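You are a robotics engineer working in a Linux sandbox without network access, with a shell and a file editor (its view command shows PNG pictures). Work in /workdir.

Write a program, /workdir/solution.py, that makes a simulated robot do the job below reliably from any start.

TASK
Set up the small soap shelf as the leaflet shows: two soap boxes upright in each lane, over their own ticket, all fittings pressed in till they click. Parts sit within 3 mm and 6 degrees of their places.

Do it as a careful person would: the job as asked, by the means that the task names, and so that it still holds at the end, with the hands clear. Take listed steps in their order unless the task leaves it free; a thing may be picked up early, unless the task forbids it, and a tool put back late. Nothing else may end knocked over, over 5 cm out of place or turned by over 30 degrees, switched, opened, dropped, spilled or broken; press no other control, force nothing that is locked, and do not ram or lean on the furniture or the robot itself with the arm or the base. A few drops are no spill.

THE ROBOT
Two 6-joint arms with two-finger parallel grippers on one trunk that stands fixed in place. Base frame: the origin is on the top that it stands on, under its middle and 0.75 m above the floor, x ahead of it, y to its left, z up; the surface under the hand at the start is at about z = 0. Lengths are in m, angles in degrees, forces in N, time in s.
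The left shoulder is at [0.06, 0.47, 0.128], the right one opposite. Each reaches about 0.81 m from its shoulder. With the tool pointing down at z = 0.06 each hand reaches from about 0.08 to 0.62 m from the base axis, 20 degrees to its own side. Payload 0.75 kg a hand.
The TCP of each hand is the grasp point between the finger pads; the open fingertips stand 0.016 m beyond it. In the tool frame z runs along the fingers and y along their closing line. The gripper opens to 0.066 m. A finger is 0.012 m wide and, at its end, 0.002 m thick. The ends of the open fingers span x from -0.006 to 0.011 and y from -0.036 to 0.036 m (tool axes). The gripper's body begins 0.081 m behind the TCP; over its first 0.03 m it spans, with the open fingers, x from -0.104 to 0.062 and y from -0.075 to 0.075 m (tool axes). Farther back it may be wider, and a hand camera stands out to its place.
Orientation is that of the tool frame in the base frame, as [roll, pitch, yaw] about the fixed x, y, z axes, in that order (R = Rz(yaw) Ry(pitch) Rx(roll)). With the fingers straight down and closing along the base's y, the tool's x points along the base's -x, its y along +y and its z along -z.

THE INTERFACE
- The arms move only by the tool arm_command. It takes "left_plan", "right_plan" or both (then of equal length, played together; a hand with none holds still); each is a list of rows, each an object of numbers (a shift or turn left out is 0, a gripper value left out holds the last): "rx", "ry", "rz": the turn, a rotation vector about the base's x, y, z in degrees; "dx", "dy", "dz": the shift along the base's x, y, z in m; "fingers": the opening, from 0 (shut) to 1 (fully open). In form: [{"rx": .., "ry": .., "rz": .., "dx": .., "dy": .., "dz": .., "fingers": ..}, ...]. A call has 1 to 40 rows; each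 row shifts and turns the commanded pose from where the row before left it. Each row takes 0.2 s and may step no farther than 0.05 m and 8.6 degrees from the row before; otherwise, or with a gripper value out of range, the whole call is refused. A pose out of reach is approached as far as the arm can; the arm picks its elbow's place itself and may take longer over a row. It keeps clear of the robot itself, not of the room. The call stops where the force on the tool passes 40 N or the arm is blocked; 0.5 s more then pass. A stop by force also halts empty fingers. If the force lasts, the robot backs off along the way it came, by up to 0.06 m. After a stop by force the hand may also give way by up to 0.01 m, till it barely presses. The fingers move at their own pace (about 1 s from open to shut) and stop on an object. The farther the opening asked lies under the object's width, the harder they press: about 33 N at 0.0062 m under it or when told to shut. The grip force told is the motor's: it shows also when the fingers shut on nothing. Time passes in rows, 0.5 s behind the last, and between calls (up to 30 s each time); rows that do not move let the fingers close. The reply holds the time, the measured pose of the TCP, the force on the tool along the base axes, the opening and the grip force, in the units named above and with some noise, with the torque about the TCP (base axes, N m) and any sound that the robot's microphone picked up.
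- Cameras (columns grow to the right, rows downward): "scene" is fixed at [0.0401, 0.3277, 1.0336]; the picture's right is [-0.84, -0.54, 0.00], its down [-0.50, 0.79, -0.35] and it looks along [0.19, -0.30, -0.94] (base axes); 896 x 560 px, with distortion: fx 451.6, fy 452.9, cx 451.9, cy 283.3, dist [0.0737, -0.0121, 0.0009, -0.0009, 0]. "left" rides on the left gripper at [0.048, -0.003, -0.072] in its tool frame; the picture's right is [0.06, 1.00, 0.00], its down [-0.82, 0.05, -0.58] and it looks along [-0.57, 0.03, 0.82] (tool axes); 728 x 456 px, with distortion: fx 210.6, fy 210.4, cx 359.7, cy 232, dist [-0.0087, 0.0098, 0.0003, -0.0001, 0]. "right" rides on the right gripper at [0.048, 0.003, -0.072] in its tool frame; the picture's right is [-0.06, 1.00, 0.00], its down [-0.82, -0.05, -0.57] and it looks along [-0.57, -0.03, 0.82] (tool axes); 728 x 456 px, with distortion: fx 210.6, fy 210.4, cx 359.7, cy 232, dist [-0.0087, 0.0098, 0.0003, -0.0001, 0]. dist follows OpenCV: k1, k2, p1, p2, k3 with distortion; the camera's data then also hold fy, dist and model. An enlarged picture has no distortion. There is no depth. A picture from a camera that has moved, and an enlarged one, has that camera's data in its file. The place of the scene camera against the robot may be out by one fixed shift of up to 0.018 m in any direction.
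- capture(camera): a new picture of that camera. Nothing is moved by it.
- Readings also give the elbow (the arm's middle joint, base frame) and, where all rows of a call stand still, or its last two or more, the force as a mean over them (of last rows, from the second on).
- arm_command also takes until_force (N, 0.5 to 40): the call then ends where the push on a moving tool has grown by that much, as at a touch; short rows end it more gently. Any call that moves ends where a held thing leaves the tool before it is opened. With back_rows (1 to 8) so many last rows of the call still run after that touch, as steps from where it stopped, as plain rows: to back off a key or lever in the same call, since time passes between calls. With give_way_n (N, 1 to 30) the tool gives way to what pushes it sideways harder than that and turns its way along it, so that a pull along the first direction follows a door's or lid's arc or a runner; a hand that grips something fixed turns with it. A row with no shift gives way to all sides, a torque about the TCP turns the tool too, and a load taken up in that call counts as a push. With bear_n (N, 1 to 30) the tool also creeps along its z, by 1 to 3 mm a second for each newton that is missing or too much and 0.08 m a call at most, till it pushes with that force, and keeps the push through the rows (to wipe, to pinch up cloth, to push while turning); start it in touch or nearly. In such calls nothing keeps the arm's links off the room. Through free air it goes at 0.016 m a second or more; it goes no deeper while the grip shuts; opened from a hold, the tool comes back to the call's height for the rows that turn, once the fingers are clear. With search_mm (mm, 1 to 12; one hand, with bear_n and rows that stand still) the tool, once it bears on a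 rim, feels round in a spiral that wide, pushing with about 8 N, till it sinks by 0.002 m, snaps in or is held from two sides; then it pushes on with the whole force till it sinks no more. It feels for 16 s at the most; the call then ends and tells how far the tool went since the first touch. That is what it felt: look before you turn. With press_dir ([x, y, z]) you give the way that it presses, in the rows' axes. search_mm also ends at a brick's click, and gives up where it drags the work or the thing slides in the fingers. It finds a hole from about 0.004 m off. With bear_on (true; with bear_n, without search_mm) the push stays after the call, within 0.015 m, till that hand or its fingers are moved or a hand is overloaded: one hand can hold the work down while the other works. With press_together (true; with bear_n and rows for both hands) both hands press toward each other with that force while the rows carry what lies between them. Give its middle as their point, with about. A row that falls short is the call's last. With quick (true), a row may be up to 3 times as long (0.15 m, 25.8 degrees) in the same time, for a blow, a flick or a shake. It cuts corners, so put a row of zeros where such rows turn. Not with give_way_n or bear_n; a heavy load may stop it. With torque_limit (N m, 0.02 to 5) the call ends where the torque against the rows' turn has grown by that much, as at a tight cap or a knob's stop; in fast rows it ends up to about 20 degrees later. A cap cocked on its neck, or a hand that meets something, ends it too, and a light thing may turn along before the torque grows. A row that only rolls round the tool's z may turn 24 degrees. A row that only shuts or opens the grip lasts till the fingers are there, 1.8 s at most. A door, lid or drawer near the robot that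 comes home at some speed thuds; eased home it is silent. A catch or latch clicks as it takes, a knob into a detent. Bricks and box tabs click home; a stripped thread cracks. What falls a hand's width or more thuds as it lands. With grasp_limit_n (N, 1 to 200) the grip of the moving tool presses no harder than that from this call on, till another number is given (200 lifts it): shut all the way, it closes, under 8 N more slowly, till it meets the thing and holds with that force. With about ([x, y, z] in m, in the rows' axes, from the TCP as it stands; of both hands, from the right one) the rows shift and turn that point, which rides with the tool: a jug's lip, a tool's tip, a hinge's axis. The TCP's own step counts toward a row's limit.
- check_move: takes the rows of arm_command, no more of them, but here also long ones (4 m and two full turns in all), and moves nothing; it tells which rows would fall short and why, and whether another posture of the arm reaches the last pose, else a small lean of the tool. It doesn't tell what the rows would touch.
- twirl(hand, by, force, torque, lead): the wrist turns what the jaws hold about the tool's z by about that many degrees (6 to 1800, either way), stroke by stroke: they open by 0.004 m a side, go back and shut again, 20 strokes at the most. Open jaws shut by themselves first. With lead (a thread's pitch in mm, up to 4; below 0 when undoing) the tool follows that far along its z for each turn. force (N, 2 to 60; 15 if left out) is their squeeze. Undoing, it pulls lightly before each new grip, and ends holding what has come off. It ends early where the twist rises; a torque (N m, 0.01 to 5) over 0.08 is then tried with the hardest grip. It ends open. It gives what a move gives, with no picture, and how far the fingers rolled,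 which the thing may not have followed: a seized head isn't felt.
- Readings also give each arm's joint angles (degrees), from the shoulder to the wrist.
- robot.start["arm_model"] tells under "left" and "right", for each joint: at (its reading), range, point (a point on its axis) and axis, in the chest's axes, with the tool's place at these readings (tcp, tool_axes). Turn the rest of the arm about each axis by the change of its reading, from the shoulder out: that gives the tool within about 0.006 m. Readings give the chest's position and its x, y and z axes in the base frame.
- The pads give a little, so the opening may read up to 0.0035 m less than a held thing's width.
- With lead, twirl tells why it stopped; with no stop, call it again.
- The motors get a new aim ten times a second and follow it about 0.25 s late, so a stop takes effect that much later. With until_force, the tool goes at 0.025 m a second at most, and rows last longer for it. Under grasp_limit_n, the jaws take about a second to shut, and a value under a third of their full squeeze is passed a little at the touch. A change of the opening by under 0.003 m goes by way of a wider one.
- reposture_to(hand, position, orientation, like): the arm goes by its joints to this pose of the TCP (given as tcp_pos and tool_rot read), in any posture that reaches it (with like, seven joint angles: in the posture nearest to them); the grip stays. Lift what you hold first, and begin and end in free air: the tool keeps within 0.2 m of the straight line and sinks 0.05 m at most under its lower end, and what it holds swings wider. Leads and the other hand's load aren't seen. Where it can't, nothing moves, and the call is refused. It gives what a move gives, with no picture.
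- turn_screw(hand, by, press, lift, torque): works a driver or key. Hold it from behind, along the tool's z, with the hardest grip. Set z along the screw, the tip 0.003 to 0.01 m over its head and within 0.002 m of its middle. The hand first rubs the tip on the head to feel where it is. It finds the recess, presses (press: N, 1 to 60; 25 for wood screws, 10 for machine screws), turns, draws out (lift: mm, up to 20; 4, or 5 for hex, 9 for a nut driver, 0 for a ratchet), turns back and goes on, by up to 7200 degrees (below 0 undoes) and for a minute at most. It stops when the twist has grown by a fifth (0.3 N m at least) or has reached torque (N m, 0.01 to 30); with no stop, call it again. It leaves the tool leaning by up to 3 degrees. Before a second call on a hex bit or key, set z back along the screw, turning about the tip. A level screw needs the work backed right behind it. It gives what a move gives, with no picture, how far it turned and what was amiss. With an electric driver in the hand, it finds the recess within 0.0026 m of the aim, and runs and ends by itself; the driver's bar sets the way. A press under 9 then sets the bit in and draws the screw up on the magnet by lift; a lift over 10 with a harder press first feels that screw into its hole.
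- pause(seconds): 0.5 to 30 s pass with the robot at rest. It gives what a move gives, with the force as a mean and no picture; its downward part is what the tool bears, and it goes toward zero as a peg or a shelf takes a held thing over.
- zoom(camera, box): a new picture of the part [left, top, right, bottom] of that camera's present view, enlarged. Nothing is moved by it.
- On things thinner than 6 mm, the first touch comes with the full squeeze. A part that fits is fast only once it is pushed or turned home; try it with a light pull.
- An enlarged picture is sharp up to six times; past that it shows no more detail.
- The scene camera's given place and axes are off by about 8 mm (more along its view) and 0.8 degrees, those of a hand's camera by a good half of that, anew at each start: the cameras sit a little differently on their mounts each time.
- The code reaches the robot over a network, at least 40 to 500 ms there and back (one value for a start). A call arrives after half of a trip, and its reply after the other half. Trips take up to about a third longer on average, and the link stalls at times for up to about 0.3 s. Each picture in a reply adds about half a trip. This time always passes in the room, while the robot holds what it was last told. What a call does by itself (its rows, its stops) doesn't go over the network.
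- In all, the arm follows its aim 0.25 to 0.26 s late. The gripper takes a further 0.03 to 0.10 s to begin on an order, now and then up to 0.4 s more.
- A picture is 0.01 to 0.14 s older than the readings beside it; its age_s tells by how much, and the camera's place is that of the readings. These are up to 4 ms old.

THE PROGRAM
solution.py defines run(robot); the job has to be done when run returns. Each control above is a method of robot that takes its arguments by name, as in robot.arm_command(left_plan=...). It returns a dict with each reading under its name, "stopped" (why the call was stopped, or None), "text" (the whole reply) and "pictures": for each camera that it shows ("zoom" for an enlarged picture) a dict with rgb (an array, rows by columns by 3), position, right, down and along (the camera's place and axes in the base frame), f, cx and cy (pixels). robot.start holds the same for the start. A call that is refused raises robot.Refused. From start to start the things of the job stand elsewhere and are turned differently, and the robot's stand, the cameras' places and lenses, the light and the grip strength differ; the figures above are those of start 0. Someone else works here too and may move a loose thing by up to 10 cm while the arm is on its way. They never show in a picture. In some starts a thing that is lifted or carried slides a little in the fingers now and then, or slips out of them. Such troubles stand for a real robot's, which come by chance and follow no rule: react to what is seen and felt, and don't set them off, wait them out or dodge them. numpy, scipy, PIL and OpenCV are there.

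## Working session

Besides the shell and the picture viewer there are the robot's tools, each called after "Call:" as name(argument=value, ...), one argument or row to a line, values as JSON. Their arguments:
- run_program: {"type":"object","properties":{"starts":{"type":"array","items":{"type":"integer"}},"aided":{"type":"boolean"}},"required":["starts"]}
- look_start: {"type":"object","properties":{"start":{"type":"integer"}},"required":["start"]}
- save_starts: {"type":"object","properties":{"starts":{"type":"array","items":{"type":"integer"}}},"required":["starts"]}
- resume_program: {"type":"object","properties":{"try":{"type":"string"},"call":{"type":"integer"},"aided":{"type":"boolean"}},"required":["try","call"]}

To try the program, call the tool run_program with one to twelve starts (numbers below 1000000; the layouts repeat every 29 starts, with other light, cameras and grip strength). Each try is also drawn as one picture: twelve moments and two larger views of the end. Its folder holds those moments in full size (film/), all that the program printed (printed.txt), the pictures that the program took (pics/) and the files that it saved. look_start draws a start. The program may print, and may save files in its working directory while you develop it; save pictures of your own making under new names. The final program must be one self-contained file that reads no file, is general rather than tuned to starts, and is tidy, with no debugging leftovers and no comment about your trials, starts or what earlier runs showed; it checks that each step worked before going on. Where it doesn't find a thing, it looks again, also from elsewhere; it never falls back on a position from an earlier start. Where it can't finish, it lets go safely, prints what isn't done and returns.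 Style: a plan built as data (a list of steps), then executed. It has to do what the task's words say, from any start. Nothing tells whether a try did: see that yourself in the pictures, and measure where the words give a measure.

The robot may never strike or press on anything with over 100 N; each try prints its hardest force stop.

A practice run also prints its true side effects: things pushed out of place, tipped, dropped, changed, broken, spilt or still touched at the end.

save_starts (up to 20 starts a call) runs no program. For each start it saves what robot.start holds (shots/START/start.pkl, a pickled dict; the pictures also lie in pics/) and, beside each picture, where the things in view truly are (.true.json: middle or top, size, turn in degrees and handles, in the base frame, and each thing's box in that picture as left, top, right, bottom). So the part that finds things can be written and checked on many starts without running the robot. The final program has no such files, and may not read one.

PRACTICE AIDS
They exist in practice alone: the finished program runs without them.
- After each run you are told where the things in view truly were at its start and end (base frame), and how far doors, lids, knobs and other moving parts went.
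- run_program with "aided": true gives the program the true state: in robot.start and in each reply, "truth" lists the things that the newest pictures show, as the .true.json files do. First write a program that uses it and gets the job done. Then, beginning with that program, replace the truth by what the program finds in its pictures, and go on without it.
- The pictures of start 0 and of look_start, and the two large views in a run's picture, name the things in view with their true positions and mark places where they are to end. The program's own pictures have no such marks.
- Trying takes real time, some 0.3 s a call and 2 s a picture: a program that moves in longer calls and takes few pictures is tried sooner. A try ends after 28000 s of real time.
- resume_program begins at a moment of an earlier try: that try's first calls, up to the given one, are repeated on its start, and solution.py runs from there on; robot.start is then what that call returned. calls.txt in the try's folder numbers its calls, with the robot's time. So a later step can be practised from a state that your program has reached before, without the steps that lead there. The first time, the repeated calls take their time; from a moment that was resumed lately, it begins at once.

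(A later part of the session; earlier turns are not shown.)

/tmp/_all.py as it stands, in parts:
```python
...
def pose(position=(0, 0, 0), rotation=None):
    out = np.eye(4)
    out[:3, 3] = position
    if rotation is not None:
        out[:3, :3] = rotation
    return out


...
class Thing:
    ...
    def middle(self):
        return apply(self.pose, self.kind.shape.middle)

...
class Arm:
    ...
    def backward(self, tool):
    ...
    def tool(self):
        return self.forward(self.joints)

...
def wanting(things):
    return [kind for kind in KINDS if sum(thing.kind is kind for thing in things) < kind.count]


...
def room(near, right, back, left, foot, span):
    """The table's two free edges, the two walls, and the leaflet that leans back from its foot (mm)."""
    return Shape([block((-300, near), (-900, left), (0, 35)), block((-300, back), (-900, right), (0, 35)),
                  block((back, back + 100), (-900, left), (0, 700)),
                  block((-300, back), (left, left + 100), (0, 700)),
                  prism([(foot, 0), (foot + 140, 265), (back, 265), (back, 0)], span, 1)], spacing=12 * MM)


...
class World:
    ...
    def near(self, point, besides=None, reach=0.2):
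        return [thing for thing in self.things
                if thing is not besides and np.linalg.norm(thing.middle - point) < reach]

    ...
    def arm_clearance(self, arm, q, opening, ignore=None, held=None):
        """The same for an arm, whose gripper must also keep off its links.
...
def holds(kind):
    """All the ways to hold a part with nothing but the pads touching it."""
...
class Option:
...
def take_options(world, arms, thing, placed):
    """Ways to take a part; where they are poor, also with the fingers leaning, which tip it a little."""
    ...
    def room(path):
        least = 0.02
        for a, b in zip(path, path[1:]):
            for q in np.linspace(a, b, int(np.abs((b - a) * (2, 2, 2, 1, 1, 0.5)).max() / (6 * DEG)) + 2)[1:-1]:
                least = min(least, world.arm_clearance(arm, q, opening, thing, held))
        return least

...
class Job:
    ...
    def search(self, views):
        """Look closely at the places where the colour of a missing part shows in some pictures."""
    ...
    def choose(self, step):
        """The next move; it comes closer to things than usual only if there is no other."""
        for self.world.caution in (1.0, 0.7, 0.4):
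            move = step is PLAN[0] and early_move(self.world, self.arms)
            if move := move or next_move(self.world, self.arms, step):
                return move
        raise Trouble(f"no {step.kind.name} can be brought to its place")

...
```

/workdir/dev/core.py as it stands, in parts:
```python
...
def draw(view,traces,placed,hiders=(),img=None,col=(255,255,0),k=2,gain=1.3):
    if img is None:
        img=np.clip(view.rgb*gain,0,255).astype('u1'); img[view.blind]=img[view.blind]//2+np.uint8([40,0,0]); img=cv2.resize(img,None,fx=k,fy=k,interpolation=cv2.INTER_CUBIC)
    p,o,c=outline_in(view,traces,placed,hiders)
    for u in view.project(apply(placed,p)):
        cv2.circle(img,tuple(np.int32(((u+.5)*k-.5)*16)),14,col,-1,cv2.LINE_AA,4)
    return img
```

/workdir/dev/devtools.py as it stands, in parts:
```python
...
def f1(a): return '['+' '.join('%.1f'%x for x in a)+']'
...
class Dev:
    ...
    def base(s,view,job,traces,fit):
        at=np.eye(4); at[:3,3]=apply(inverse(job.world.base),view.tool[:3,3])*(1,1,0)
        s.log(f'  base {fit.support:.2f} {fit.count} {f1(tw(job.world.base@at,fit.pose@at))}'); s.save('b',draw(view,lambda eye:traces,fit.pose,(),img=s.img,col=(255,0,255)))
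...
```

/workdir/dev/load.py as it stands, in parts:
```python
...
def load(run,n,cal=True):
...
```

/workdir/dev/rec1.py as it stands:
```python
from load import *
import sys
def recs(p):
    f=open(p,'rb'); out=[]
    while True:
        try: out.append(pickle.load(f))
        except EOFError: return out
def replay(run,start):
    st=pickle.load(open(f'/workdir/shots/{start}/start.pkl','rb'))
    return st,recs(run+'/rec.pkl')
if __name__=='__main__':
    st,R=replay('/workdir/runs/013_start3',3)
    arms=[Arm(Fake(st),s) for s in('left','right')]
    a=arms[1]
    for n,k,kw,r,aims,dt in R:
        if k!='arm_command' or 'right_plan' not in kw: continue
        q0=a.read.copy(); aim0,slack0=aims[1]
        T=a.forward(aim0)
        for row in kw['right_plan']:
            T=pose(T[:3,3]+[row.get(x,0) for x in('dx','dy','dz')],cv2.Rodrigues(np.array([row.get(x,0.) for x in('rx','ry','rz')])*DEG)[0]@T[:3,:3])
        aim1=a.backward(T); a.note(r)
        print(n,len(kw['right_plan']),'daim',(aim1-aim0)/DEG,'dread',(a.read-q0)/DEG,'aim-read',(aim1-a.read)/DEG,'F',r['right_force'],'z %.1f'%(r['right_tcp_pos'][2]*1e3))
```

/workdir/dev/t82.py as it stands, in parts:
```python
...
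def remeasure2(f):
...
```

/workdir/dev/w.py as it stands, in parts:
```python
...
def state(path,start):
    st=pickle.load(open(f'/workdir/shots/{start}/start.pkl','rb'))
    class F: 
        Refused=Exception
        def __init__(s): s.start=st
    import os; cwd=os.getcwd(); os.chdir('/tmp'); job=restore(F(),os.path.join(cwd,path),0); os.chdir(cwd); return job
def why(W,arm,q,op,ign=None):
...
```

```bash
cd /workdir/dev; cat > t114.py <<'EOF'
from w import *
job=state('../runs/051_start52/state171.pkl',23); W=job.world
f=max([t for t in W.loose if t.kind is FENCE],key=lambda t:t.middle[0]); W.caution=.4
print(f1(f.middle/MM),np.degrees(np.arctan2(f.pose[1,0],f.pose[0,0])),[(t.kind.name,f1(t.middle/MM)) for t in W.near(f.middle,f,.15)])
print(sorted({(h.grip.tips,round(np.degrees(np.arctan2(h.tool[0,2],-h.tool[2,2])))) for h in holds(FENCE)}))
o=take_options(W,job.arms,f,f.pose)
res=[]
for x in o:
    tools=[s@x.hold.tool for s in x.way[::-1]]
    c=[W.arm_clearance(x.arm,x.arm.backward(t),x.opening,f)/MM for t in tools]
    res.append((min(c),x,c))
for m,x,c in sorted(res,key=lambda r:-r[0])[:12]:
    t=x.way[-1]@x.hold.tool
    print(x.hold.grip.tips,'z',np.round(t[:3,2],2),'op',x.opening,'strain %.1f'%x.strain,np.round(c),why(W,x.arm,x.arm.backward(t),x.opening,f))
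EOF
python3 t114.py
```

```text
[620.8 399.0 13.5] 12.0 [('back stop', '[528.1 413.8 28.0]'), ('back stop', '[650.2 471.1 28.0]')]
[((-12, 0, 11), -30), ((-12, 0, 11), -20), ((-12, 0, 11), -15), ((-12, 0, 11), -10), ((-12, 0, 11), -5), ((-12, 0, 11), 0), ((-12, 0, 11), 5), ((-12, 0, 11), 10), ((-12, 0, 11), 15), ((-12, 0, 11), 20), ((-12, 0, 11), 30), ((0, 0, 11), -30), ((0, 0, 11), -20), ((0, 0, 11), -15), ((0, 0, 11), -10), ((0, 0, 11), -5), ((0, 0, 11), 0), ((0, 0, 11), 5), ((0, 0, 11), 10), ((0, 0, 11), 15), ((0, 0, 11), 20), ((0, 0, 11), 30), ((12, 0, 11), -30), ((12, 0, 11), -20), ((12, 0, 11), -15), ((12, 0, 11), -10), ((12, 0, 11), -5), ((12, 0, 11), 0), ((12, 0, 11), 5), ((12, 0, 11), 10), ((12, 0, 11), 15), ((12, 0, 11), 20), ((12, 0, 11), 30)]
(-12, 0, 11) z [ 0.41 -0.27 -0.87] op 34 strain 5.3 [-0.  1.  3.] [('fingers', 'room', 4), ('body0', 'room', 8), ('body1', 'back stop', 4), ('table', 0)]
(12, 0, 11) z [ 0.56 -0.21 -0.8 ] op 34 strain 6.1 [-2. -0.  1.] [('fingers', 'room', 3), ('body0', 'room', 2), ('body1', 'back stop', 4), ('table', -1)]
(-12, 0, 11) z [ 0.33 -0.3  -0.9 ] op 34 strain 5.0 [-3.  2.  4.] [('fingers', 'room', 5), ('body0', 'room', 1), ('table', 1)]
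(-12, 0, 11) z [ 0.39 -0.18 -0.9 ] op 30 strain 4.1 [-4. -1.  2.] [('fingers', 'room', 0), ('body0', 'room', 4)]
(0, 0, 11) z [ 0.41 -0.27 -0.87] op 34 strain 4.9 [-4.  2.  3.] [('fingers', 'room', 6), ('body0', 'room', 0), ('table', 0)]
(-12, 0, 11) z [ 0.25 -0.32 -0.91] op 34 strain 4.8 [-4. -2.  5.] [('fingers', 'room', 6), ('body0', 'room', 0), ('table', 1)]
(0, 0, 11) z [ 0.33 -0.3  -0.9 ] op 34 strain 4.6 [-4. -2.  5.] [('fingers', 'room', 8), ('body0', 'room', 0), ('table', 1)]
(0, 0, 11) z [ 0.25 -0.32 -0.91] op 34 strain 4.4 [-4. -2.  1.] [('fingers', 'room', 8), ('fingers', 'back stop', 5), ('body0', 'room', 0), ('table', 1)]
(-12, 0, 11) z [ 0.16 -0.35 -0.92] op 34 strain 4.7 [-4. -3.  1.] [('fingers', 'room', 9), ('body0', 'room', 0), ('table', 1)]
(12, 0, 11) z [ 0.41 -0.27 -0.87] op 34 strain 5.2 [-5. -2.  3.] [('fingers', 'room', 7), ('fingers', 'back stop', 3), ('body0', 'room', -1), ('table', 0)]
(-12, 0, 11) z [ 0.08 -0.37 -0.93] op 34 strain 4.6 [-5. -3. -0.] [('fingers', 'room', 10), ('fingers', 'back stop', 5), ('body0', 'room', -1), ('table', 2)]
(-12, 0, 11) z [ 0.56 -0.21 -0.8 ] op 34 strain 6.4 [-5. -1.  2.] [('fingers', 'room', 1), ('body1', 'back stop', -3), ('table', -1)]
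```

View /workdir/runs/051_start52/pics/292_left.png

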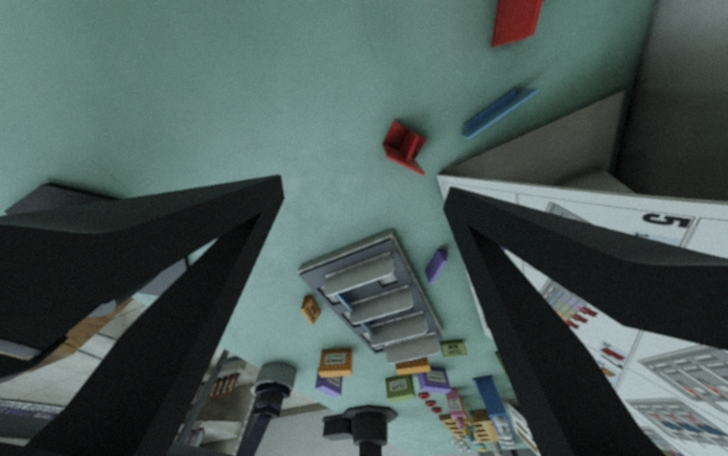

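```bash
cd /workdir/dev; cat > t115.py <<'EOF'
from w import *
from multiprocessing import Pool
GROW=float(sys.argv[1]) if len(sys.argv)>1 and __name__=='__main__' else 0
def firsts():
    o={}
    for run in sorted(glob.glob('../runs/0[345][01234579]_*')):
        sts=sorted(glob.glob(run+'/state*.pkl'),key=lambda f:int(f.split('state')[-1][:-4]))
        if sts and int(sts[0].split('state')[-1][:-4])<100: o[int(run.split('start')[1])%29]=sts[0]
    return o
def sim(a):
    lay,st=a; t0=time.time(); job=state(st,lay); W=job.world; R=[s.corners/MM for s in W.room.solids]
    L=R[-1]; back=R[-3][:,0].min(); left=R[-2][:,1].min(); near,right=(R[0][:,0].max(),R[1][:,1].max()) if len(R)>3 else (-30,-600)
    W.room=room(near,right,back-GROW,left-GROW,L[:,0].min()-GROW,(L[:,1].min()-GROW,L[:,1].max()+GROW)); notes=[]
    if wanting(W.things): notes.append('WANT '+str([k.name for k in wanting(W.things)]))
    for i,step in enumerate(PLAN):
        for n in range(8):
            try: m=job.choose(step)
            except Trouble as t:
                c=[x for x in W.loose if x.kind is step.kind]; notes.append(f'FAIL {step.kind.name} {[f1(x.middle/MM) for x in c]}')
                if c: c[0].pose=W.base@step.seat; c[0].fitted=True
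                break
            if W.caution<1 or not m.step: notes.append(f'{m.thing.kind.name.split()[-1]}{"" if m.step else " relay"}'+(f' c{W.caution} {f1(m.thing.middle[:2]/MM)} {m.hold.grip.tips}' if W.caution<1 else ''))
            m.thing.pose=W.base@step.seat if m.step else m.way[-1]
            if m.step: m.thing.fitted=True; break
        else: notes.append('LOOP '+step.kind.name)
    return f'layout {lay} {st[8:]} {time.time()-t0:.0f}s: '+'; '.join(notes)
if __name__=='__main__':
    F=firsts(); J=[(l,F[l]) for l in (map(int,sys.argv[2:]) if sys.argv[2:] else sorted(F))]
    with Pool(2) as p:
        for r in p.imap(sim,J): print(r,flush=True)
EOF
timeout 570 python3 t115.py 8
```

```text
layout 0 043_start58/state81.pkl 43s: divider relay; fence relay; stop relay; stop relay; ticket relay
layout 1 043_start59/state81.pkl 45s: divider relay; box relay; stop relay
layout 2 043_start60/state81.pkl 32s: stop relay
layout 3 043_start61/state81.pkl 65s: ticket relay; divider relay; box relay; box relay; box relay; stop relay
layout 4 043_start62/state81.pkl 71s: ticket relay; divider relay; stop relay c0.7 [618.0 371.0] (-14, -12.5, 40); fence relay c0.7 [612.0 305.5] (12, 0, 11); box relay; box relay; box relay; stop relay; ticket relay
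layout 5 043_start63/state81.pkl 76s: divider relay; box relay; box relay; stop relay; ticket relay; ticket relay
layout 6 043_start64/state81.pkl 55s: ticket relay; divider relay; box relay; box relay; box relay; stop relay
layout 7 047_start65/state80.pkl 51s: divider relay; stop relay; ticket relay
layout 8 047_start66/state81.pkl 51s: divider relay; divider relay; stop relay; stop relay; flag relay
layout 9 047_start67/state81.pkl 49s: box relay; box relay; box relay; box relay; stop relay
layout 10 047_start68/state81.pkl 29s: divider relay; stop relay
layout 11 047_start69/state81.pkl 65s: divider relay; box relay; stop relay
layout 12 047_start70/state81.pkl 54s: box relay; box relay; ticket relay
layout 13 047_start71/state81.pkl 71s: box relay; stop relay; stop relay
layout 14 047_start72/state81.pkl 34s: divider relay; box relay; stop relay
layout 15 032_start15/state81.pkl 31s: divider relay; stop relay
layout 16 037_start45/state81.pkl 63s: divider relay; box relay; stop relay; ticket relay
layout 17 034_start17/state81.pkl 56s: divider relay; box relay; box relay; box relay; stop relay; stop relay
layout 18 043_start47/state81.pkl 35s: divider relay; stop relay; ticket relay
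layout 19 037_start48/state81.pkl 52s: divider relay; box relay; stop relay; ticket relay
layout 20 051_start49/state81.pkl 21s: box relay
layout 21 051_start50/state81.pkl 30s: divider relay; box relay; stop relay
```

```bash
cd /workdir; awk '/^#.*flag/{p=1} p' runs/051_start57/log.txt | cut -c1-200 | head -150
```

```text
#25 call 621 t=1050 the flag at 134, -65 mm on the base right final from [479.3 -325.1 51.9] tips (0, 0, 24) slant 5/5
  seen 0.95 100 [1.3 -0.9 -0.0 -0.3 0.2 -0.6]
    at [0.8 1.3 -0.6] [0.1 0.1 -0.0] F [0.0 2.4 1.3] 
    at [0.5 0.5 2.1] [0.4 0.0 -0.0] F [0.7 1.3 1.8] 
    at [1.1 0.4 0.5] [-0.1 -0.3 -0.0] F [0.2 2.0 1.7] 
  gripped 5.0 of 6 F 21.0
  held 0.70 56 [0.7 -0.0 -0.2 -0.7 -0.6 -0.3] open 5.0
  base 0.67 250 [-0.4 -0.4 -0.8 -0.2 0.0 0.0]
    at [1.4 0.1 0.6] [-0.1 -0.4 0.1] F [-0.7 0.9 1.9] 
    at [0.3 -0.9 -1.8] [-0.2 -0.0 0.2] F [-1.1 0.3 1.8] 
    at [0.6 -0.3 1.5] [0.1 0.0 0.0] F [-0.3 0.2 2.2] 
    at [-0.2 1.8 7.8] [0.5 0.3 -0.1] F [1.5 -2.6 19.1] 
    wiggle
    at [-0.7 3.0 7.4] [0.8 0.7 -0.2] F [0.7 -1.1 14.4] 
    wiggle
    at [-0.9 1.8 5.8] [0.8 0.4 -0.0] F [2.4 -3.2 12.9] 
    at [-0.8 1.5 5.7] [0.7 0.4 -0.1] F [2.3 -1.6 13.5] 
    at [-0.7 1.5 5.6] [0.7 0.3 -0.0] F [0.6 -2.2 17.5] 
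  TROUBLE at call 640: the flag has met the rim of its slot; open 5.1 tips [249.7 -78.7 43.2]
  held 0.24 20 [-0.1 -0.1 -0.1 -0.6 0.1 -0.3] open 5.0
  base 0.84 288 [0.4 -0.1 -0.6 -0.1 -0.1 0.0]
    at [-1.2 0.6 0.7] [0.2 -0.1 -0.1] F [-0.4 -0.0 1.5] 
    at [-1.1 0.5 0.3] [0.2 -0.1 -0.1] F [-1.0 0.7 2.0] 
    at [0.8 -0.2 -0.7] [-0.3 0.3 -0.0] F [-0.8 0.1 1.8] 
    at [0.1 0.6 4.4] [0.2 0.1 -0.1] F [-0.9 -0.1 12.2] 
    wiggle
    at [-4.3 -0.2 2.7] [0.6 0.4 0.4] F [-3.8 1.6 11.1] 
    wiggle
    at [-4.9 -0.3 2.2] [0.6 0.4 0.5] F [-3.8 -0.4 6.4] 
    at [-5.1 -0.5 2.0] [0.5 0.6 0.3] F [-3.6 1.0 7.6] 
  TROUBLE at call 651: the flag gives way instead of going in; open 5.0 tips [248.7 -79.1 39.9]
  held 0.31 26 [0.0 -0.0 0.0 0.1 -0.1 0.1] open 5.0
  base 0.64 247 [-0.6 1.1 -0.3 0.1 0.1 -0.1]
    at [2.4 -1.9 0.4] [0.2 0.0 -0.0] F [-0.5 0.7 2.6] 
    at [-1.3 -1.0 -0.2] [-0.1 -0.1 -0.1] F [2.6 -3.9 -0.7] 
    at [-1.4 -0.4 0.5] [-0.0 -0.1 -0.2] F [1.8 -3.5 -0.4] 
    at [0.5 -1.5 -1.6] [-0.4 -0.1 0.4] F [0.3 -0.9 0.8] 
    at [0.0 0.4 0.4] [-0.0 0.1 0.3] F [-0.5 -0.1 1.9] 
    at [-0.5 1.1 6.1] [0.3 0.2 -0.6] F [1.4 -4.0 11.7] 
    wiggle
    at [-1.3 0.9 4.4] [0.3 0.3 -0.3] F [2.2 -7.0 9.8] 
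    wiggle
    at [-0.5 0.6 3.9] [0.2 -0.0 -0.4] F [3.7 -9.6 8.7] 
    at [-0.6 0.6 3.8] [0.2 -0.0 -0.5] F [2.5 -4.4 13.0] 
    at [-0.4 0.5 3.7] [0.2 -0.1 -0.1] F [1.1 -3.3 16.8] 
    at [0.3 0.5 3.1] [0.2 -0.2 -0.2] F [0.4 -2.8 19.7] 
    at [2.5 0.5 1.7] [0.0 -0.7 0.3] F [1.7 -3.4 18.3] 
    at [8.8 0.6 -4.1] [-0.3 -1.9 0.2] F [3.5 0.4 17.5] 
  TROUBLE at call 668: the flag gives way instead of going in; open 5.1 tips [254.7 -86.7 34.1]
  held 0.01 1 [0.0 -0.0 0.0 -0.0 -0.0 -0.0] open 5.0
  base 0.74 253 [0.3 -0.0 -0.7 -0.1 -0.0 0.0]
    at [-0.8 0.0 1.2] [0.1 0.2 0.0] F [-0.8 0.0 2.2] 
    at [-0.1 0.5 -0.7] [-0.0 0.1 -0.0] F [-0.3 0.4 1.9] 
    at [0.6 0.7 1.6] [-0.1 -0.1 0.1] F [-1.2 -0.2 3.3] 
    at [0.3 0.5 1.1] [0.0 -0.1 0.2] F [-1.0 2.6 4.4] 
    at [-0.8 -0.3 -0.2] [-0.1 0.1 0.2] F [-2.1 1.0 6.9] 
    at [-2.4 -0.9 -1.5] [0.0 0.5 0.2] F [-4.9 6.2 15.1] 
    at [-3.5 -1.0 -2.2] [0.0 0.7 -0.1] F [-4.3 4.9 11.9] 
    at [-3.9 -1.3 -2.6] [-0.1 0.8 0.1] F [-3.6 5.5 15.9] 
    at [-4.5 -1.2 -3.5] [-0.2 0.9 0.1] F [-6.2 10.1 16.2] 
    at [-5.0 -1.1 -4.0] [-0.2 1.0 -0.0] F [-7.7 9.0 18.6] 
  TROUBLE at call 682: the flag gives way instead of going in; open 5.1 tips [248.0 -79.3 33.8]
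  held 0.01 1 [0.0 -0.0 0.0 -0.0 -0.0 -0.0] open 5.0
    at [-0.6 0.2 2.8] [0.4 0.1 0.5] F [-0.5 0.2 3.2] 
    at [0.7 -0.8 0.7] [-0.0 -0.2 0.0] F [0.4 -0.6 2.4] 
    at [0.4 0.1 -1.5] [-0.1 -0.2 0.1] F [0.6 0.9 2.4] 
    at [0.0 -1.3 -2.5] [-0.3 -0.1 0.0] F [0.2 -0.3 1.4] 
    at [0.1 -1.6 -2.7] [-0.3 -0.1 0.1] F [-1.5 -0.3 2.1] 
    at [0.9 -1.6 -2.7] [-0.3 -0.1 0.1] F [-0.9 1.4 0.8] released
#26 call 693 t=1239 the flag at 134, -65 mm on the base right final from [300.0 -340.0 51.9] tips (0, 0, 24) slant 10/10
  seen 0.49 46 [-2.9 -0.2 0.0 -0.0 -0.0 -0.5]
  TROUBLE at call 695: the flag is not where it was; open 65.3 tips [299.9 -340.3 122.3]
  world: wanting [] [('flag', '[265.9 -358.6 17.1]', 'LYING')]
#27 call 705 t=1261 the flag at 134, -65 mm on the base right RELAY to [331.7 -398.5 9.9] from [265.9 -358.6 17.1] tips (0, 0, 24) slant 12/12
  seen 0.95 145 [-0.5 1.3 1.3 0.9 -0.4 -0.7]
    at [0.1 -1.4 0.8] [0.1 -0.0 0.0] F [-0.0 -0.4 2.7] 
    at [-0.3 -1.1 -0.0] [0.0 0.0 0.0] F [0.1 0.3 3.0] 
    at [-0.4 0.3 0.8] [0.1 0.1 -0.1] F [-0.2 0.2 2.9] 
  gripped 5.0 of 6 F 20.6
  held 0.97 68 [-0.2 -0.0 -0.1 -0.1 0.4 -0.4] open 5.0
    at [-0.4 -1.3 1.6] [-0.0 0.0 0.3] F [1.3 0.0 3.1] 
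    at [-0.8 -0.7 0.1] [-0.1 0.2 -0.2] F [-0.5 0.3 3.5] 
    at [0.1 0.6 -0.4] [0.2 -0.4 0.2] F [1.0 -0.1 5.0] 
    at [0.1 0.4 -0.6] [0.1 -0.3 0.1] F [1.3 2.8 4.6] 
    at [-0.0 0.2 -0.7] [0.1 -0.3 0.1] F [-0.1 1.7 6.3] 
    at [0.5 0.2 -0.6] [0.1 -0.5 -0.1] F [0.3 0.2 -0.8] released
#28 call 722 t=1299 the flag at 134, -65 mm on the base right RELAY to [420.0 -180.0 0.0] from [287.2 -372.8 17.1] tips (0, 0, 24) slant 42/40
  seen 0.98 170 [-0.5 0.0 0.6 -0.3 -0.8 0.8]
    at [-0.9 -0.7 0.1] [-0.4 -0.0 -0.4] F [-0.9 -0.7 2.8] 
    at [0.3 0.9 0.9] [-0.3 0.1 -0.2] F [-1.7 0.7 2.6] 
    at [1.1 -0.0 -0.6] [0.2 -0.2 -0.1] F [-0.3 0.7 2.4] 
  gripped 5.0 of 6 F 21.0
  held 0.77 92 [-0.4 -0.1 -0.1 -0.6 0.3 -0.4] open 5.0
    at [0.7 0.3 -0.6] [0.0 0.0 -0.0] F [-1.1 2.1 2.5] 
    at [-0.4 0.4 -0.8] [0.1 0.1 -0.0] F [0.1 1.2 2.4] 
    at [-1.3 1.5 -1.1] [0.0 0.0 0.1] F [-0.5 -1.3 2.4] 
    at [-1.5 1.4 -1.4] [0.0 0.2 0.1] F [0.8 1.5 8.6] 
    at [-1.6 1.2 -1.4] [-0.3 0.4 -0.1] F [1.5 -1.5 6.6] 
    at [-2.0 0.8 -1.3] [-0.4 0.5 -0.1] F [1.4 -2.8 -0.3] released
#29 call 739 t=1340 the flag at 134, -65 mm on the base right final from [420.0 -180.0 51.9] tips (0, 0, 24) slant 20/20
  seen 0.97 134 [-1.1 -2.5 -0.0 -0.3 0.2 -0.2]
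    at [0.6 -0.1 0.7] [-0.3 -0.0 0.2] F [-0.2 1.4 2.8] 
    at [-0.4 -1.3 -0.3] [-0.3 0.0 0.0] F [-1.3 0.0 2.9] 
    at [-0.4 0.9 0.7] [-0.1 0.0 -0.0] F [-0.9 0.4 2.3] 
  gripped 5.0 of 6 F 20.9
  held 0.74 83 [0.6 0.0 -0.2 -0.4 -0.6 -1.2] open 5.0
  base 0.68 262 [0.5 -0.2 -0.8 -0.2 -0.1 -0.1]
    at [1.4 1.1 0.6] [-0.1 -0.1 -0.3] F [-0.3 0.5 1.7] 
    at [1.0 0.2 -0.2] [-0.1 -0.0 0.0] F [0.6 0.6 1.4] 
    at [0.1 -0.3 0.2] [0.2 -0.1 0.1] F [-0.7 1.1 1.5] 
    at [-2.1 1.1 7.3] [0.6 0.6 0.1] F [3.0 -1.4 15.1] 
    wiggle
    at [-3.2 2.0 6.8] [0.8 1.0 -0.2] F [-0.4 1.6 11.9] 
    wiggle
    at [-1.9 1.1 5.5] [0.7 0.7 0.2] F [2.9 -4.2 9.4] 
    at [-1.9 1.1 5.5] [0.6 0.7 0.2] F [-0.6 -1.0 11.8] 
    at [1.4 1.1 4.2] [0.8 -0.3 0.7] F [-0.3 -0.4 14.3] 
    at [7.3 1.2 -0.2] [1.0 -1.6 1.4] F [1.6 1.9 15.5] 
  TROUBLE at call 758: the flag gives way instead of going in; open 5.1 tips [254.4 -86.8 37.3]
  held 0.17 17 [-0.0 -0.7 -0.1 -1.9 0.1 -0.9] open 5.0
  base 0.63 182 [0.3 -0.1 -1.1 -0.0 0.0 0.1]
    at [0.2 1.5 2.5] [0.3 -0.3 -0.0] F [-1.7 0.7 1.5] 
    at [-0.4 0.0 0.7] [-0.1 0.1 -0.1] F [-0.2 0.3 1.9] 
    at [0.6 1.2 0.2] [-0.2 -0.1 0.1] F [0.1 0.5 1.7] 
    at [0.6 0.2 -1.5] [-0.2 -0.1 -0.0] F [-1.2 1.4 1.3] 
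    at [-0.3 -0.5 2.5] [0.3 0.0 0.2] F [-2.5 1.1 8.7] 
    at [-1.5 -0.4 2.0] [0.4 0.3 0.0] F [0.3 1.0 8.3] 
    at [-2.4 -0.8 1.1] [0.1 0.8 -0.2] F [-0.9 2.2 12.3] 
    at [-5.2 -1.2 -0.7] [-0.1 1.9 -0.6] F [-1.4 5.8 13.3] 
  TROUBLE at call 770: the flag gives way instead of going in; open 5.1 tips [247.5 -78.9 36.5]
  held 0.07 7 [0.0 0.1 0.0 0.2 -0.0 0.0] open 5.0
  base 0.67 275 [0.2 -0.1 -0.8 -0.2 -0.0 -0.1]
    at [1.6 0.5 0.9] [0.3 0.1 -0.4] F [-0.4 1.6 2.4] 
    at [0.7 0.1 0.5] [0.0 -0.0 -0.2] F [4.4 -4.3 -0.5] 
    at [0.9 3.6 7.3] [1.1 0.4 -0.1] F [8.8 -1.8 14.6] 
  TROUBLE at call 777: the hand has met something on its way down; open 5.0 tips [253.1 -79.9 55.9]
  held 0.13 13 [-0.1 -0.4 -0.0 -1.3 0.1 -0.6] open 5.0
  base 0.56 160 [0.6 -0.3 -1.1 -0.0 -0.1 0.0]
    at [-1.3 0.9 -0.3] [0.5 -0.0 -0.0] F [-0.7 0.3 2.7] 
    at [0.1 -0.4 -1.8] [-0.0 0.0 0.0] F [-0.4 -1.1 1.1] 
    at [-0.2 -0.0 0.3] [0.1 0.0 -0.3] F [-0.7 1.0 1.7] 
    at [-0.3 -0.6 3.1] [0.3 0.1 -0.1] F [-1.5 0.8 6.5] 
    at [-0.8 -0.7 2.6] [0.3 0.2 -0.1] F [-0.1 0.4 7.6] 
    at [-1.4 -1.1 2.0] [-0.0 0.6 -0.2] F [0.6 1.6 11.4] 
    at [-3.8 -0.9 0.5] [-0.2 1.4 -0.4] F [-0.7 5.2 12.6] 
    at [-6.8 -1.3 -2.1] [-0.3 2.1 -0.6] F [-3.3 7.6 13.8] 
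  TROUBLE at call 789: the flag gives way instead of going in; open 5.1 tips [246.8 -77.8 35.2]
  held 0.10 10 [-0.0 -0.3 -0.0 -1.5 0.1 -0.5] open 5.0
    at [-1.8 0.1 0.3] [0.3 0.3 -0.2] F [0.2 0.8 2.5] 
    at [1.0 -0.8 -0.0] [-0.3 -0.0 -0.1] F [0.1 -0.1 2.2] 
```

```bash
cd /workdir/dev; cat sheet.py; ls ../runs/051_start57/ | grep -i "v2[5-9]\|held[67]"; (timeout 500 python3 t115.py 8 22 23 24 25 26 27 28 > /tmp/t115b.txt &) 
```

```text
import sys,pickle,cv2,numpy as np
from w import *
run=sys.argv[1]; calls=list(map(int,sys.argv[2:]))
ims=[]
for c in calls:
    d=pickle.load(open(f'{run}/held{c}.pkl','rb')); im=cv2.imdecode(d['rgb'],1)[:,:,::-1].copy()
    cv2.putText(im,str(c),(10,30),0,1,(0,0,255),2); ims.append(im)
if len(ims)%2: ims.append(0*ims[0])
cv2.imwrite('/tmp/sheet.png',np.vstack([np.hstack(ims[i:i+2]) for i in range(0,len(ims),2)]))
held612.pkl
held632.pkl
held644.pkl
held655.pkl
held672.pkl
held686.pkl
held715.pkl
held732.pkl
held749.pkl
held762.pkl
held774.pkl
held781.pkl
held793.pkl
v25a.jpg
v25b.jpg
v26a.jpg
v27a.jpg
v27b.jpg
v28a.jpg
v28b.jpg
v29a.jpg
v29b.jpg
```

```bash
cd /workdir/dev; cat > sheet2.py <<'EOF'
from t103 import *
run=sys.argv[1]; ims=[]
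for c in map(int,sys.argv[2:]):
    f=f'{run}/held{c}.pkl'; d,v,load,fit=remeasure2(f); im=draw(v,load.thing.kind.traces,fit.pose)
    raw=cv2.imdecode(d['rgb'],1)[:,:,::-1]
    h,w=im.shape[:2]; k=h/raw.shape[0]; raw=cv2.resize(raw,(w,h))
    box=(slice(0,int(h*.62)),slice(int(w*.33),int(w*.67))); a=np.hstack([raw[box],im[box]]); a=cv2.resize(a,(800,int(800*a.shape[0]/a.shape[1])))
    cv2.putText(a,f'{c} {fit.support:.2f}',(10,30),0,1,(0,0,255),2); ims.append(a)
if len(ims)%2: ims.append(0*ims[0])
cv2.imwrite('/tmp/sheet.png',np.vstack([np.hstack(ims[i:i+2]) for i in range(0,len(ims),2)]))
EOF
python3 sheet2.py ../runs/051_start57 632 644 655 672 749 762
```

```text
(no output)
```

View /tmp/sheet.png

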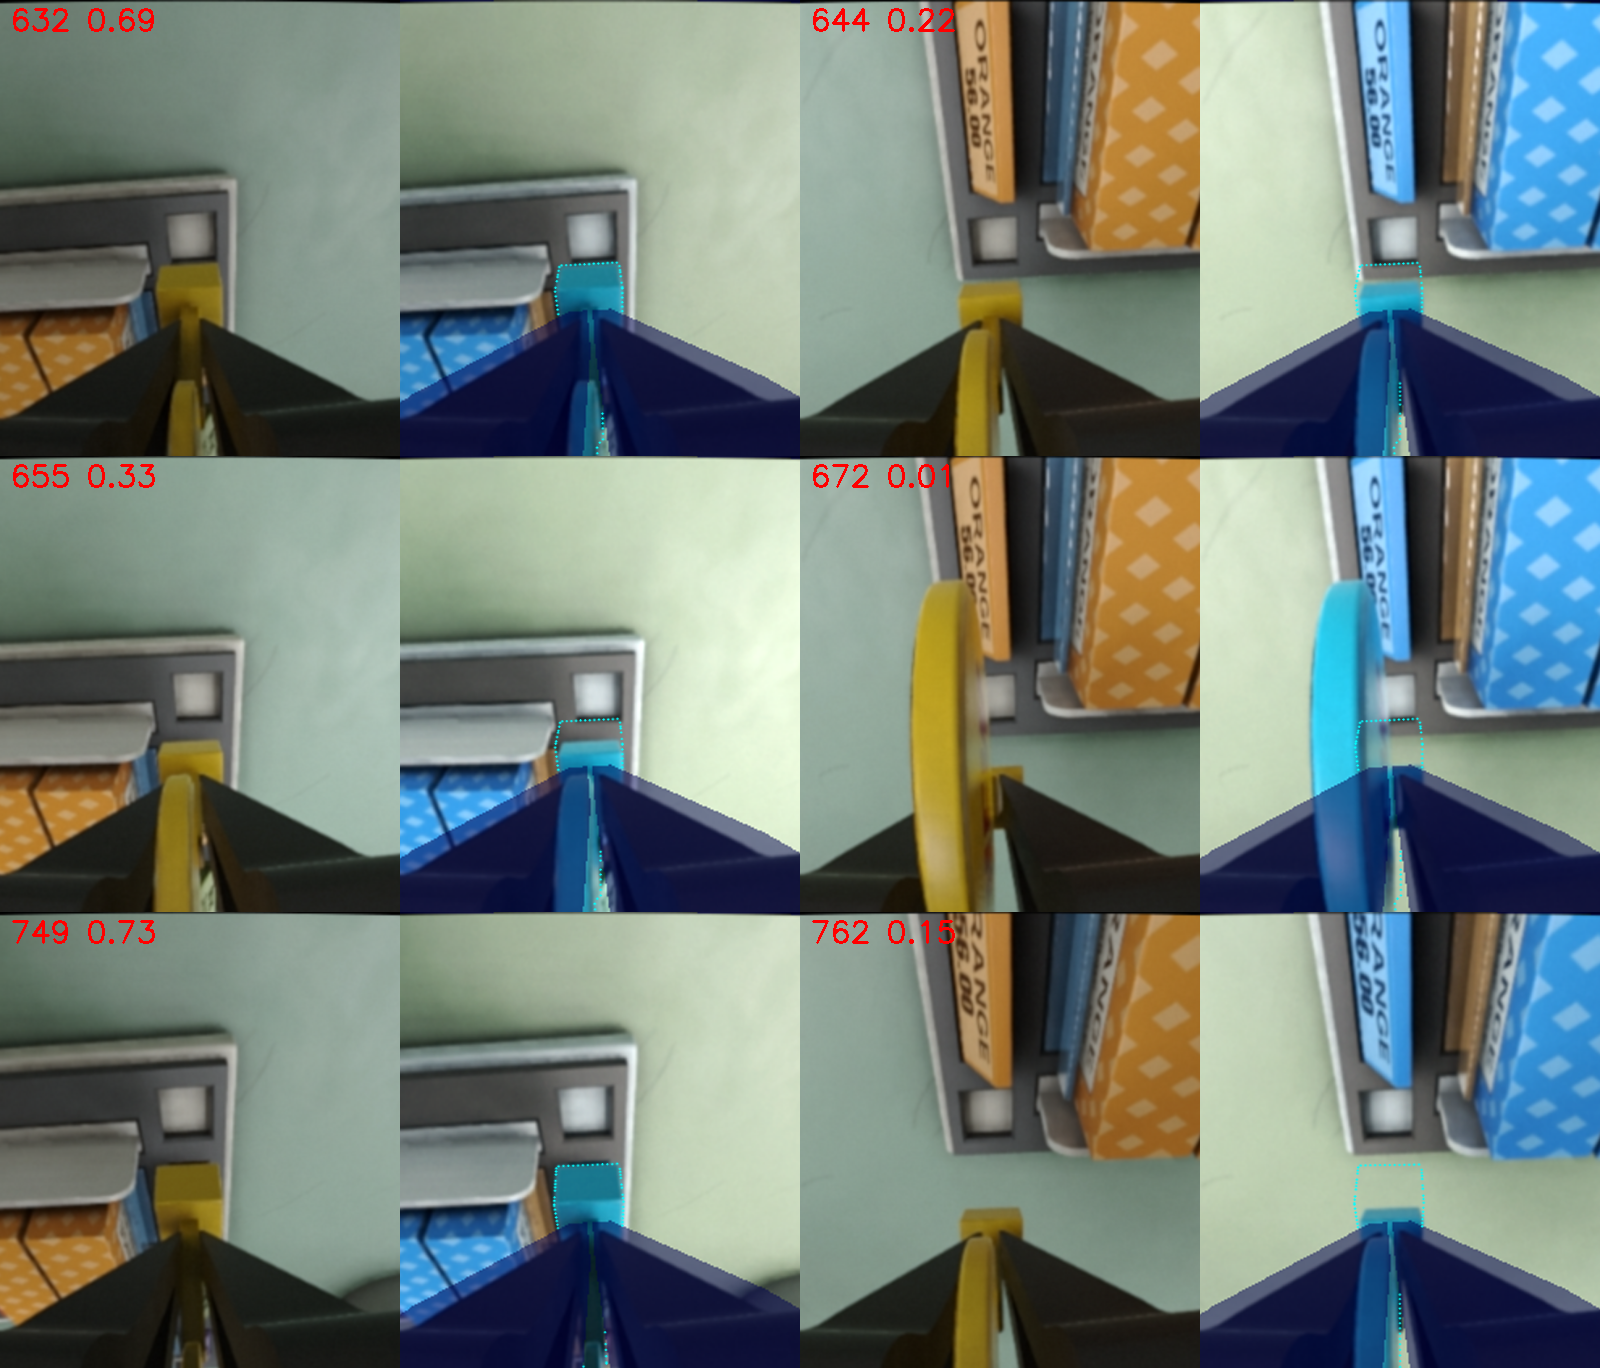

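```bash
cd /workdir; awk '/^#.*ticket/{p=1} /^#.*flag/{p=0} p' runs/051_start57/log.txt | cut -c1-200 | grep -v "^  seen"| head -80; cat /tmp/t115b.txt
```

```text
#21 call 540 t=968 the lavender ticket at -84, -64.7 mm on the base left final from [440.2 111.5 15.5] tips (0, 1, 12) slant 0/0
    at [-0.4 -0.6 1.8] [0.1 -0.1 0.0] F [0.7 0.4 2.0] 
    at [-0.8 -0.7 0.0] [0.1 -0.1 0.0] F [1.3 0.5 2.7] 
    at [-1.6 -0.9 -3.1] [-0.1 0.4 -0.0] F [-6.1 -1.5 1.0] 
    at [0.7 -0.6 1.2] [-0.0 0.3 -0.1] F [-6.1 -2.9 0.0] 
  gripped 53.0 of 54 F 21.2
  held 1.00 74 [-0.1 0.4 -4.4 1.6 0.2 -0.0] open 53.0
  base 0.81 315 [-0.4 0.3 -0.1 0.0 -0.0 -0.1]
    at [1.4 -0.5 -0.4] [0.1 0.3 0.1] F [0.7 -0.6 2.3] 
    at [0.6 0.2 0.4] [0.2 0.6 0.1] F [-2.4 -0.3 -0.6] 
    at [-1.0 0.8 1.6] [-0.1 -0.0 0.2] F [0.9 0.2 2.6] 
    at [-0.4 0.2 4.0] [-0.2 -0.2 0.0] F [-1.5 2.4 11.1] 
    at [-0.4 0.2 3.4] [-0.2 -0.3 -0.2] F [2.4 -1.4 12.7] 
    >> call 557 arm_command  : snap
    at [-0.5 0.4 1.5] [-0.1 -0.2 -0.3] F [5.3 -3.2 9.1] 
    at [-0.4 0.2 1.4] [-0.1 -0.2 -0.3] F [4.9 -1.3 9.4] 
    at [-0.9 0.7 1.4] [0.0 -0.2 -0.3] F [2.8 -0.9 0.5] released
#22 call 560 t=844 the olive ticket at 0, -64.7 mm on the base right final from [471.4 -96.5 15.5] tips (0, 1, 12) slant 0/0
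    at [1.5 -1.9 -0.6] [0.8 0.1 -0.1] F [-2.9 10.3 0.3] 
    at [0.2 0.3 3.2] [0.5 0.2 0.2] F [2.3 -6.0 -0.3] 
    at [0.0 -0.7 -0.8] [-0.1 -0.0 0.2] F [0.5 0.8 1.5] 
  gripped 53.0 of 54 F 21.0
  held 0.98 45 [0.1 0.7 -3.9 0.0 -0.0 -0.0] open 53.0
  base 0.80 429 [0.4 -1.0 -0.5 -0.2 -0.1 0.1]
    at [1.2 -0.1 -3.5] [-0.0 -0.2 -0.1] F [3.1 -3.6 -0.3] 
    at [-1.0 1.9 3.1] [-0.0 0.0 -0.1] F [3.2 -2.5 0.9] 
    at [1.7 -0.5 -3.0] [-0.5 -0.5 -0.0] F [-1.8 2.1 1.6] 
    at [-0.7 1.1 1.8] [-0.2 -0.2 0.0] F [5.1 -5.7 -1.9] 
    at [-1.7 1.0 3.0] [0.3 0.3 0.1] F [-1.4 1.5 2.3] 
    at [-0.1 -0.7 -0.8] [-0.0 -0.1 0.1] F [-0.9 2.6 2.1] 
    at [0.8 -0.4 4.9] [0.2 -0.0 0.1] F [3.2 -2.3 7.5] 
    at [0.7 -0.5 3.6] [0.2 0.1 0.0] F [-0.1 -0.1 8.4] 
    at [1.0 -0.7 0.9] [0.3 0.2 -0.1] F [-1.8 0.9 8.3] 
    >> call 581 arm_command  : snap
    at [1.1 -0.5 -0.3] [0.2 0.2 -0.1] F [-5.1 6.7 12.5] 
    at [1.1 -0.5 -0.3] [0.3 0.2 -0.1] F [-6.1 5.6 14.1] 
    at [1.5 -1.2 -0.2] [0.2 0.1 -0.1] F [2.3 -2.5 -1.6] released
#23 call 584 t=1007 the orange ticket at 84, -64.7 mm on the base left RELAY to [420.0 260.0 0.0] from [477.2 20.1 15.5] tips (0, 1, 12) slant 20/20
    at [-0.2 -0.0 -0.3] [0.2 0.1 -0.2] F [1.6 0.5 2.5] 
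    at [0.2 -1.3 -0.6] [-0.1 -0.1 -0.3] F [1.4 0.6 2.3] 
    at [0.1 -1.1 0.1] [-0.1 -0.1 0.1] F [1.4 0.4 2.1] 
  gripped 53.0 of 54 F 21.1
  held 0.97 69 [0.0 0.2 -2.2 0.1 -0.0 0.3] open 53.0
    at [-0.1 -0.1 -0.9] [-0.1 0.1 0.0] F [-0.3 -0.7 0.9] 
    at [1.9 0.1 1.3] [-0.1 0.0 -0.1] F [0.9 1.3 2.0] 
    at [1.5 0.7 -1.0] [0.1 0.1 -0.1] F [1.4 1.2 1.4] 
    at [1.2 0.6 -1.7] [0.0 0.2 -0.1] F [4.0 2.8 7.2] 
    at [1.1 0.5 -1.7] [0.0 0.2 -0.1] F [-1.2 0.5 6.9] 
    at [1.2 0.4 -1.7] [0.0 0.2 -0.1] F [1.6 1.6 0.1] released
#24 call 602 t=1079 the orange ticket at 84, -64.7 mm on the base left final from [420.0 260.0 15.5] tips (0, 1, 12) slant 0/0
    at [1.3 -1.6 2.2] [-0.1 0.2 -0.3] F [0.5 -0.7 3.0] 
    at [0.8 0.6 0.5] [-0.0 -0.2 0.1] F [0.9 0.2 1.7] 
    at [-0.1 0.6 1.2] [0.2 -0.1 -0.0] F [-0.2 1.4 2.5] 
  gripped 53.0 of 54 F 20.4
  held 0.87 40 [0.0 -0.5 -2.5 -0.0 0.2 -0.7] open 53.0
  base 0.74 448 [-0.5 -0.7 -1.1 -0.0 0.0 0.0]
    at [-0.6 -0.7 1.2] [-0.1 0.2 -0.1] F [1.2 -0.6 1.9] 
    at [-0.1 -0.3 1.7] [0.0 -0.3 -0.1] F [0.9 -0.1 3.0] 
    at [-0.4 -0.5 3.7] [-0.1 -0.5 -0.1] F [-4.9 0.5 5.4] 
    at [-0.4 -0.5 3.4] [-0.1 -0.5 -0.1] F [0.6 -1.1 6.7] 
    at [-0.3 -0.3 1.9] [-0.1 -0.5 -0.1] F [5.4 -2.3 10.4] 
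    >> call 618 arm_command  : snap
    at [-0.4 -0.4 -1.7] [-0.1 -0.2 -0.1] F [5.1 -2.2 9.2] 
    at [-0.4 -0.4 -1.8] [-0.1 -0.3 -0.1] F [1.9 -0.3 6.5] 
    at [-0.1 -0.2 -1.8] [-0.1 -0.3 -0.1] F [4.1 -0.2 0.6] released
```

```bash
cd /workdir/dev; cat > t116.py <<'EOF'
import glob,re,sys
import numpy as np
pat=sys.argv[1]
for run in sorted(glob.glob('../runs/0[45][13579]_*')):
    try: T=open(run+'/log.txt').read()
    except: continue
    for blk in T.split('\n#'):
        L=blk.split('\n')
        if not re.search(pat,L[0]) or 'final' not in L[0]: continue
        g=[l for l in L if 'gripped' in l]; b=[i for i,l in enumerate(L) if l.startswith('  base')]
        if not g or not b: continue
        seg=L[b[0]+1:]; e=[i for i,l in enumerate(seg) if 'TROUBLE' in l or 'released' in l]; seg=seg[:e[0]+1] if e else seg
        ats=[(np.array(l.split('[')[1].split(']')[0].split(),float),float(l.split('F [')[1].split(']')[0].split()[2])) for l in seg if l.startswith('    at')]
        first=[a for a in ats if a[1]>5.5][:1]
        print(run[8:].replace('start',''),L[0].split('base ')[1].split()[0][0],L[0].split('tips')[1],'F',g[0].split()[-1],L[b[0]-1].split('open')[0][6:],'| first',first[0] if first else '','w',sum('wiggle' in l for l in seg),'|',(ats[-1][0] if 'released' in seg[-1] else 'TROUBLE '+seg[-1].split(': ')[1][:30]))
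EOF
python3 t116.py flag
```

```text
041_45 r  (0, 0, 24) slant 0/0 F 33.0  0.77 64 [0.0 -0.1 -0.2 0.4 -0.6 -0.5]  | first (array([-0.7,  0.8,  6.1]), 16.7) w 1 | [-0.3  1.5  0.3]
043_47 r  (0, 0, 24) slant 5/5 F 23.7  0.73 63 [0.9 -0.0 -0.2 -1.0 -0.8 -0.5]  | first (array([-0. ,  1.3,  5.4]), 18.3) w 1 | [0.7 1.7 0.3]
043_58 r  (0, 0, 24) slant 5/5 F 33.6  0.60 55 [-0.0 0.1 -0.1 1.1 -0.0 -0.4]  | first (array([0.3, 1.1, 5.8]), 15.8) w 1 | [1.3 1.6 1.1]
043_59 r  (0, 0, 24) slant 5/5 F 32.9  0.52 46 [0.2 -0.1 -0.1 0.1 -0.2 -0.0]  | first (array([-0.1,  1.1,  7.1]), 17.9) w 2 | [0.5 0.3 1.1]
043_60 r  (0, 0, 24) slant 10/10 F 25.9  0.48 32 [0.8 -0.3 0.0 -2.2 -0.5 -0.7]  | first (array([ 1. , -0.8,  1.6]), 10.6) w 0 | [ 1.1 -1.   1.6]
043_61 r  (0, 0, 24) slant 5/5 F 32.8  0.87 66 [-0.1 -0.2 0.1 -0.1 0.0 -0.6]  | first (array([ 0.1,  0.4, -0.6]), 13.0) w 0 | [-0.1  0.7 -0.6]
043_62 r  (0, 0, 24) slant 5/5 F 32.9  0.73 62 [-0.9 1.8 -0.1 2.0 1.0 -0.9]  | first (array([-0.4,  0.3,  4.8]), 8.8) w 0 | TROUBLE the flag does not click; open 
043_63 r  (0, 0, 24) slant 5/5 F 33.1  0.56 57 [2.1 0.1 -0.6 0.8 -2.1 0.4]  | first (array([1.1, 0.8, 6.6]), 10.6) w 1 | [ 1.  -0.4  2.1]
043_64 r  (0, 0, 24) slant 5/5 F 26.3  0.77 59 [-0.4 1.4 -0.1 0.3 0.5 -0.8]  | first (array([ 0.1, -0.7, -0.8]), 6.7) w 0 | [-0.4 -0.3 -0.8]
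047_65 r  (0, 0, 24) slant 15/15 F 33.3  0.57 52 [-0.3 0.2 -0.1 1.1 0.3 -0.1]  | first (array([0.2, 1. , 0.3]), 11.2) w 0 | [0.3 1.1 0.3]
047_66 r  (0, 0, 24) slant 15/15 F 30.3  0.66 74 [-0.7 0.2 -0.1 1.8 0.5 -1.0]  | first (array([0.1, 0.7, 4.7]), 19.0) w 1 | [ 0.7  1.  -0.4]
047_68 r  (0, 0, 24) slant 5/5 F 32.4  0.89 58 [0.1 -0.1 0.6 0.1 0.4 0.1]  | first (array([-0.5,  0. ,  4. ]), 12.2) w 1 | [ 1.7  0.  -1.6]
047_69 r  (0, 0, 24) slant 5/5 F 33.1  0.87 47 [0.9 -0.4 -0.2 -0.3 -0.9 -0.1]  | first (array([0.9, 0.4, 5.4]), 16.2) w 1 | [ 1.3 -0.   0.3]
047_70 r  (0, 0, 24) slant 15/15 F 19.9  0.70 52 [1.0 -0.3 -0.5 -0.5 -0.8 -0.2]  | first (array([-3.6,  0.3,  9.6]), 17.5) w 0 | TROUBLE the flag has met the rim of it
047_71 r  (0, 0, 24) slant 5/5 F 32.7  0.80 41 [-0.5 0.2 -0.4 0.4 0.6 0.1]  | first (array([1.3, 1.1, 5.1]), 18.8) w 1 | [ 1.4 -0.5  0.3]
047_72 r  (0, 0, 24) slant 20/20 F 24.3  0.61 63 [-0.2 0.1 0.0 1.6 0.1 -1.2]  | first (array([-0. ,  0.4,  6.2]), 13.9) w 1 | [ 0.4  0.4 -0.4]
049_20 l  (0, 0, 24) slant 15/15 F 24.5  0.93 51 [1.3 -0.0 -0.6 -1.1 -1.2 0.2]  | first (array([1.7, 0.9, 1.1]), 9.0) w 0 | [1.6 1.  1.1]
049_23 r  (0, 0, 24) slant 10/10 F 20.4  0.73 65 [0.1 0.2 0.3 -1.2 -0.3 0.7]  | first (array([ 0.9, -0.7, -1.9]), 8.4) w 0 | [ 1.7 -1.2 -1.7]
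049_24 r  (0, 0, 24) slant 10/10 F 32.6  0.79 58 [-1.4 0.0 -0.3 -0.2 1.4 0.2]  | first (array([-0.2,  0.2, -0.1]), 5.9) w 0 | [ 2.4  0.6 -1.1]
049_25 r  (0, 0, 24) slant 15/15 F 32.5  0.90 87 [-0.3 -0.4 0.2 0.3 0.2 -1.4]  | first (array([-0.2,  0.2,  3.5]), 11.3) w 1 | [ 0.3  0.7 -1.4]
049_27 r  (0, 0, 24) slant 20/20 F 32.3  0.75 90 [-0.5 0.3 -0.1 0.0 0.5 0.3]  | first (array([-0.7,  1.1,  6. ]), 14.7) w 1 | [-0.1  1.4 -0.1]
049_28 r  (0, 0, 24) slant 15/15 F 28.7  0.56 45 [1.4 -0.0 -0.7 -0.7 -1.3 -0.2]  | first (array([ 0.5, -0.6,  0.4]), 6.7) w 0 | [ 0.7 -0.5  0.5]
051_49 l  (0, 0, 24) slant 10/10 F 33.3  0.50 40 [1.4 0.4 -0.6 0.2 -1.2 0.2]  | first (array([1.4, 0.9, 1.3]), 11.1) w 0 | [0.9 1.8 1.4]
051_50 r  (0, 0, 24) slant 15/15 F 29.8  0.87 40 [-0.0 -0.5 -0.2 -0.5 0.0 -0.5]  | first (array([-0. ,  1. , -0.5]), 6.6) w 0 | [ 0.2  0.9 -0.2]
051_51 r  (0, 0, 24) slant 15/15 F 32.6  0.57 51 [0.3 -0.0 -0.2 -0.9 -0.2 -0.9]  | first (array([ 0.2,  1. , -0.5]), 12.4) w 0 | [ 0.1  1.  -0.4]
051_53 r  (0, 0, 24) slant 10/10 F 21.9  0.95 40 [-0.4 0.4 -0.4 0.3 0.4 -0.1]  | first (array([-0.6,  0.8, -0.1]), 12.2) w 0 | [-0.3  1.3  0.1]
051_54 r  (0, 0, 24) slant 10/10 F 33.0  0.67 53 [-0.7 0.1 -0.0 0.5 0.6 -0.5]  | first (array([-0.3,  0. ,  3.4]), 12.2) w 1 | [ 0.5 -0.5 -1.9]
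051_55 r  (0, 0, 24) slant 5/5 F 32.9  0.55 47 [-0.2 0.4 0.0 1.4 0.1 -0.6]  | first (array([0.3, 0.8, 4.8]), 17.1) w 1 | [1.5 1.3 0.1]
051_56 r  (0, 0, 24) slant 5/5 F 32.9  0.68 46 [-0.2 0.2 -0.1 0.7 0.1 0.5]  | first (array([ 1.4,  0.4, -0.4]), 7.9) w 0 | [ 1.6  0.1 -1.1]
051_57 r  (0, 0, 24) slant 5/5 F 21.0  0.70 56 [0.7 -0.0 -0.2 -0.7 -0.6 -0.3]  | first (array([-0.2,  1.8,  7.8]), 19.1) w 2 | TROUBLE the flag has met the rim of it
051_57 r  (0, 0, 24) slant 20/20 F 20.9  0.74 83 [0.6 0.0 -0.2 -0.4 -0.6 -1.2]  | first (array([-2.1,  1.1,  7.3]), 15.1) w 2 | TROUBLE the flag gives way instead of 
```

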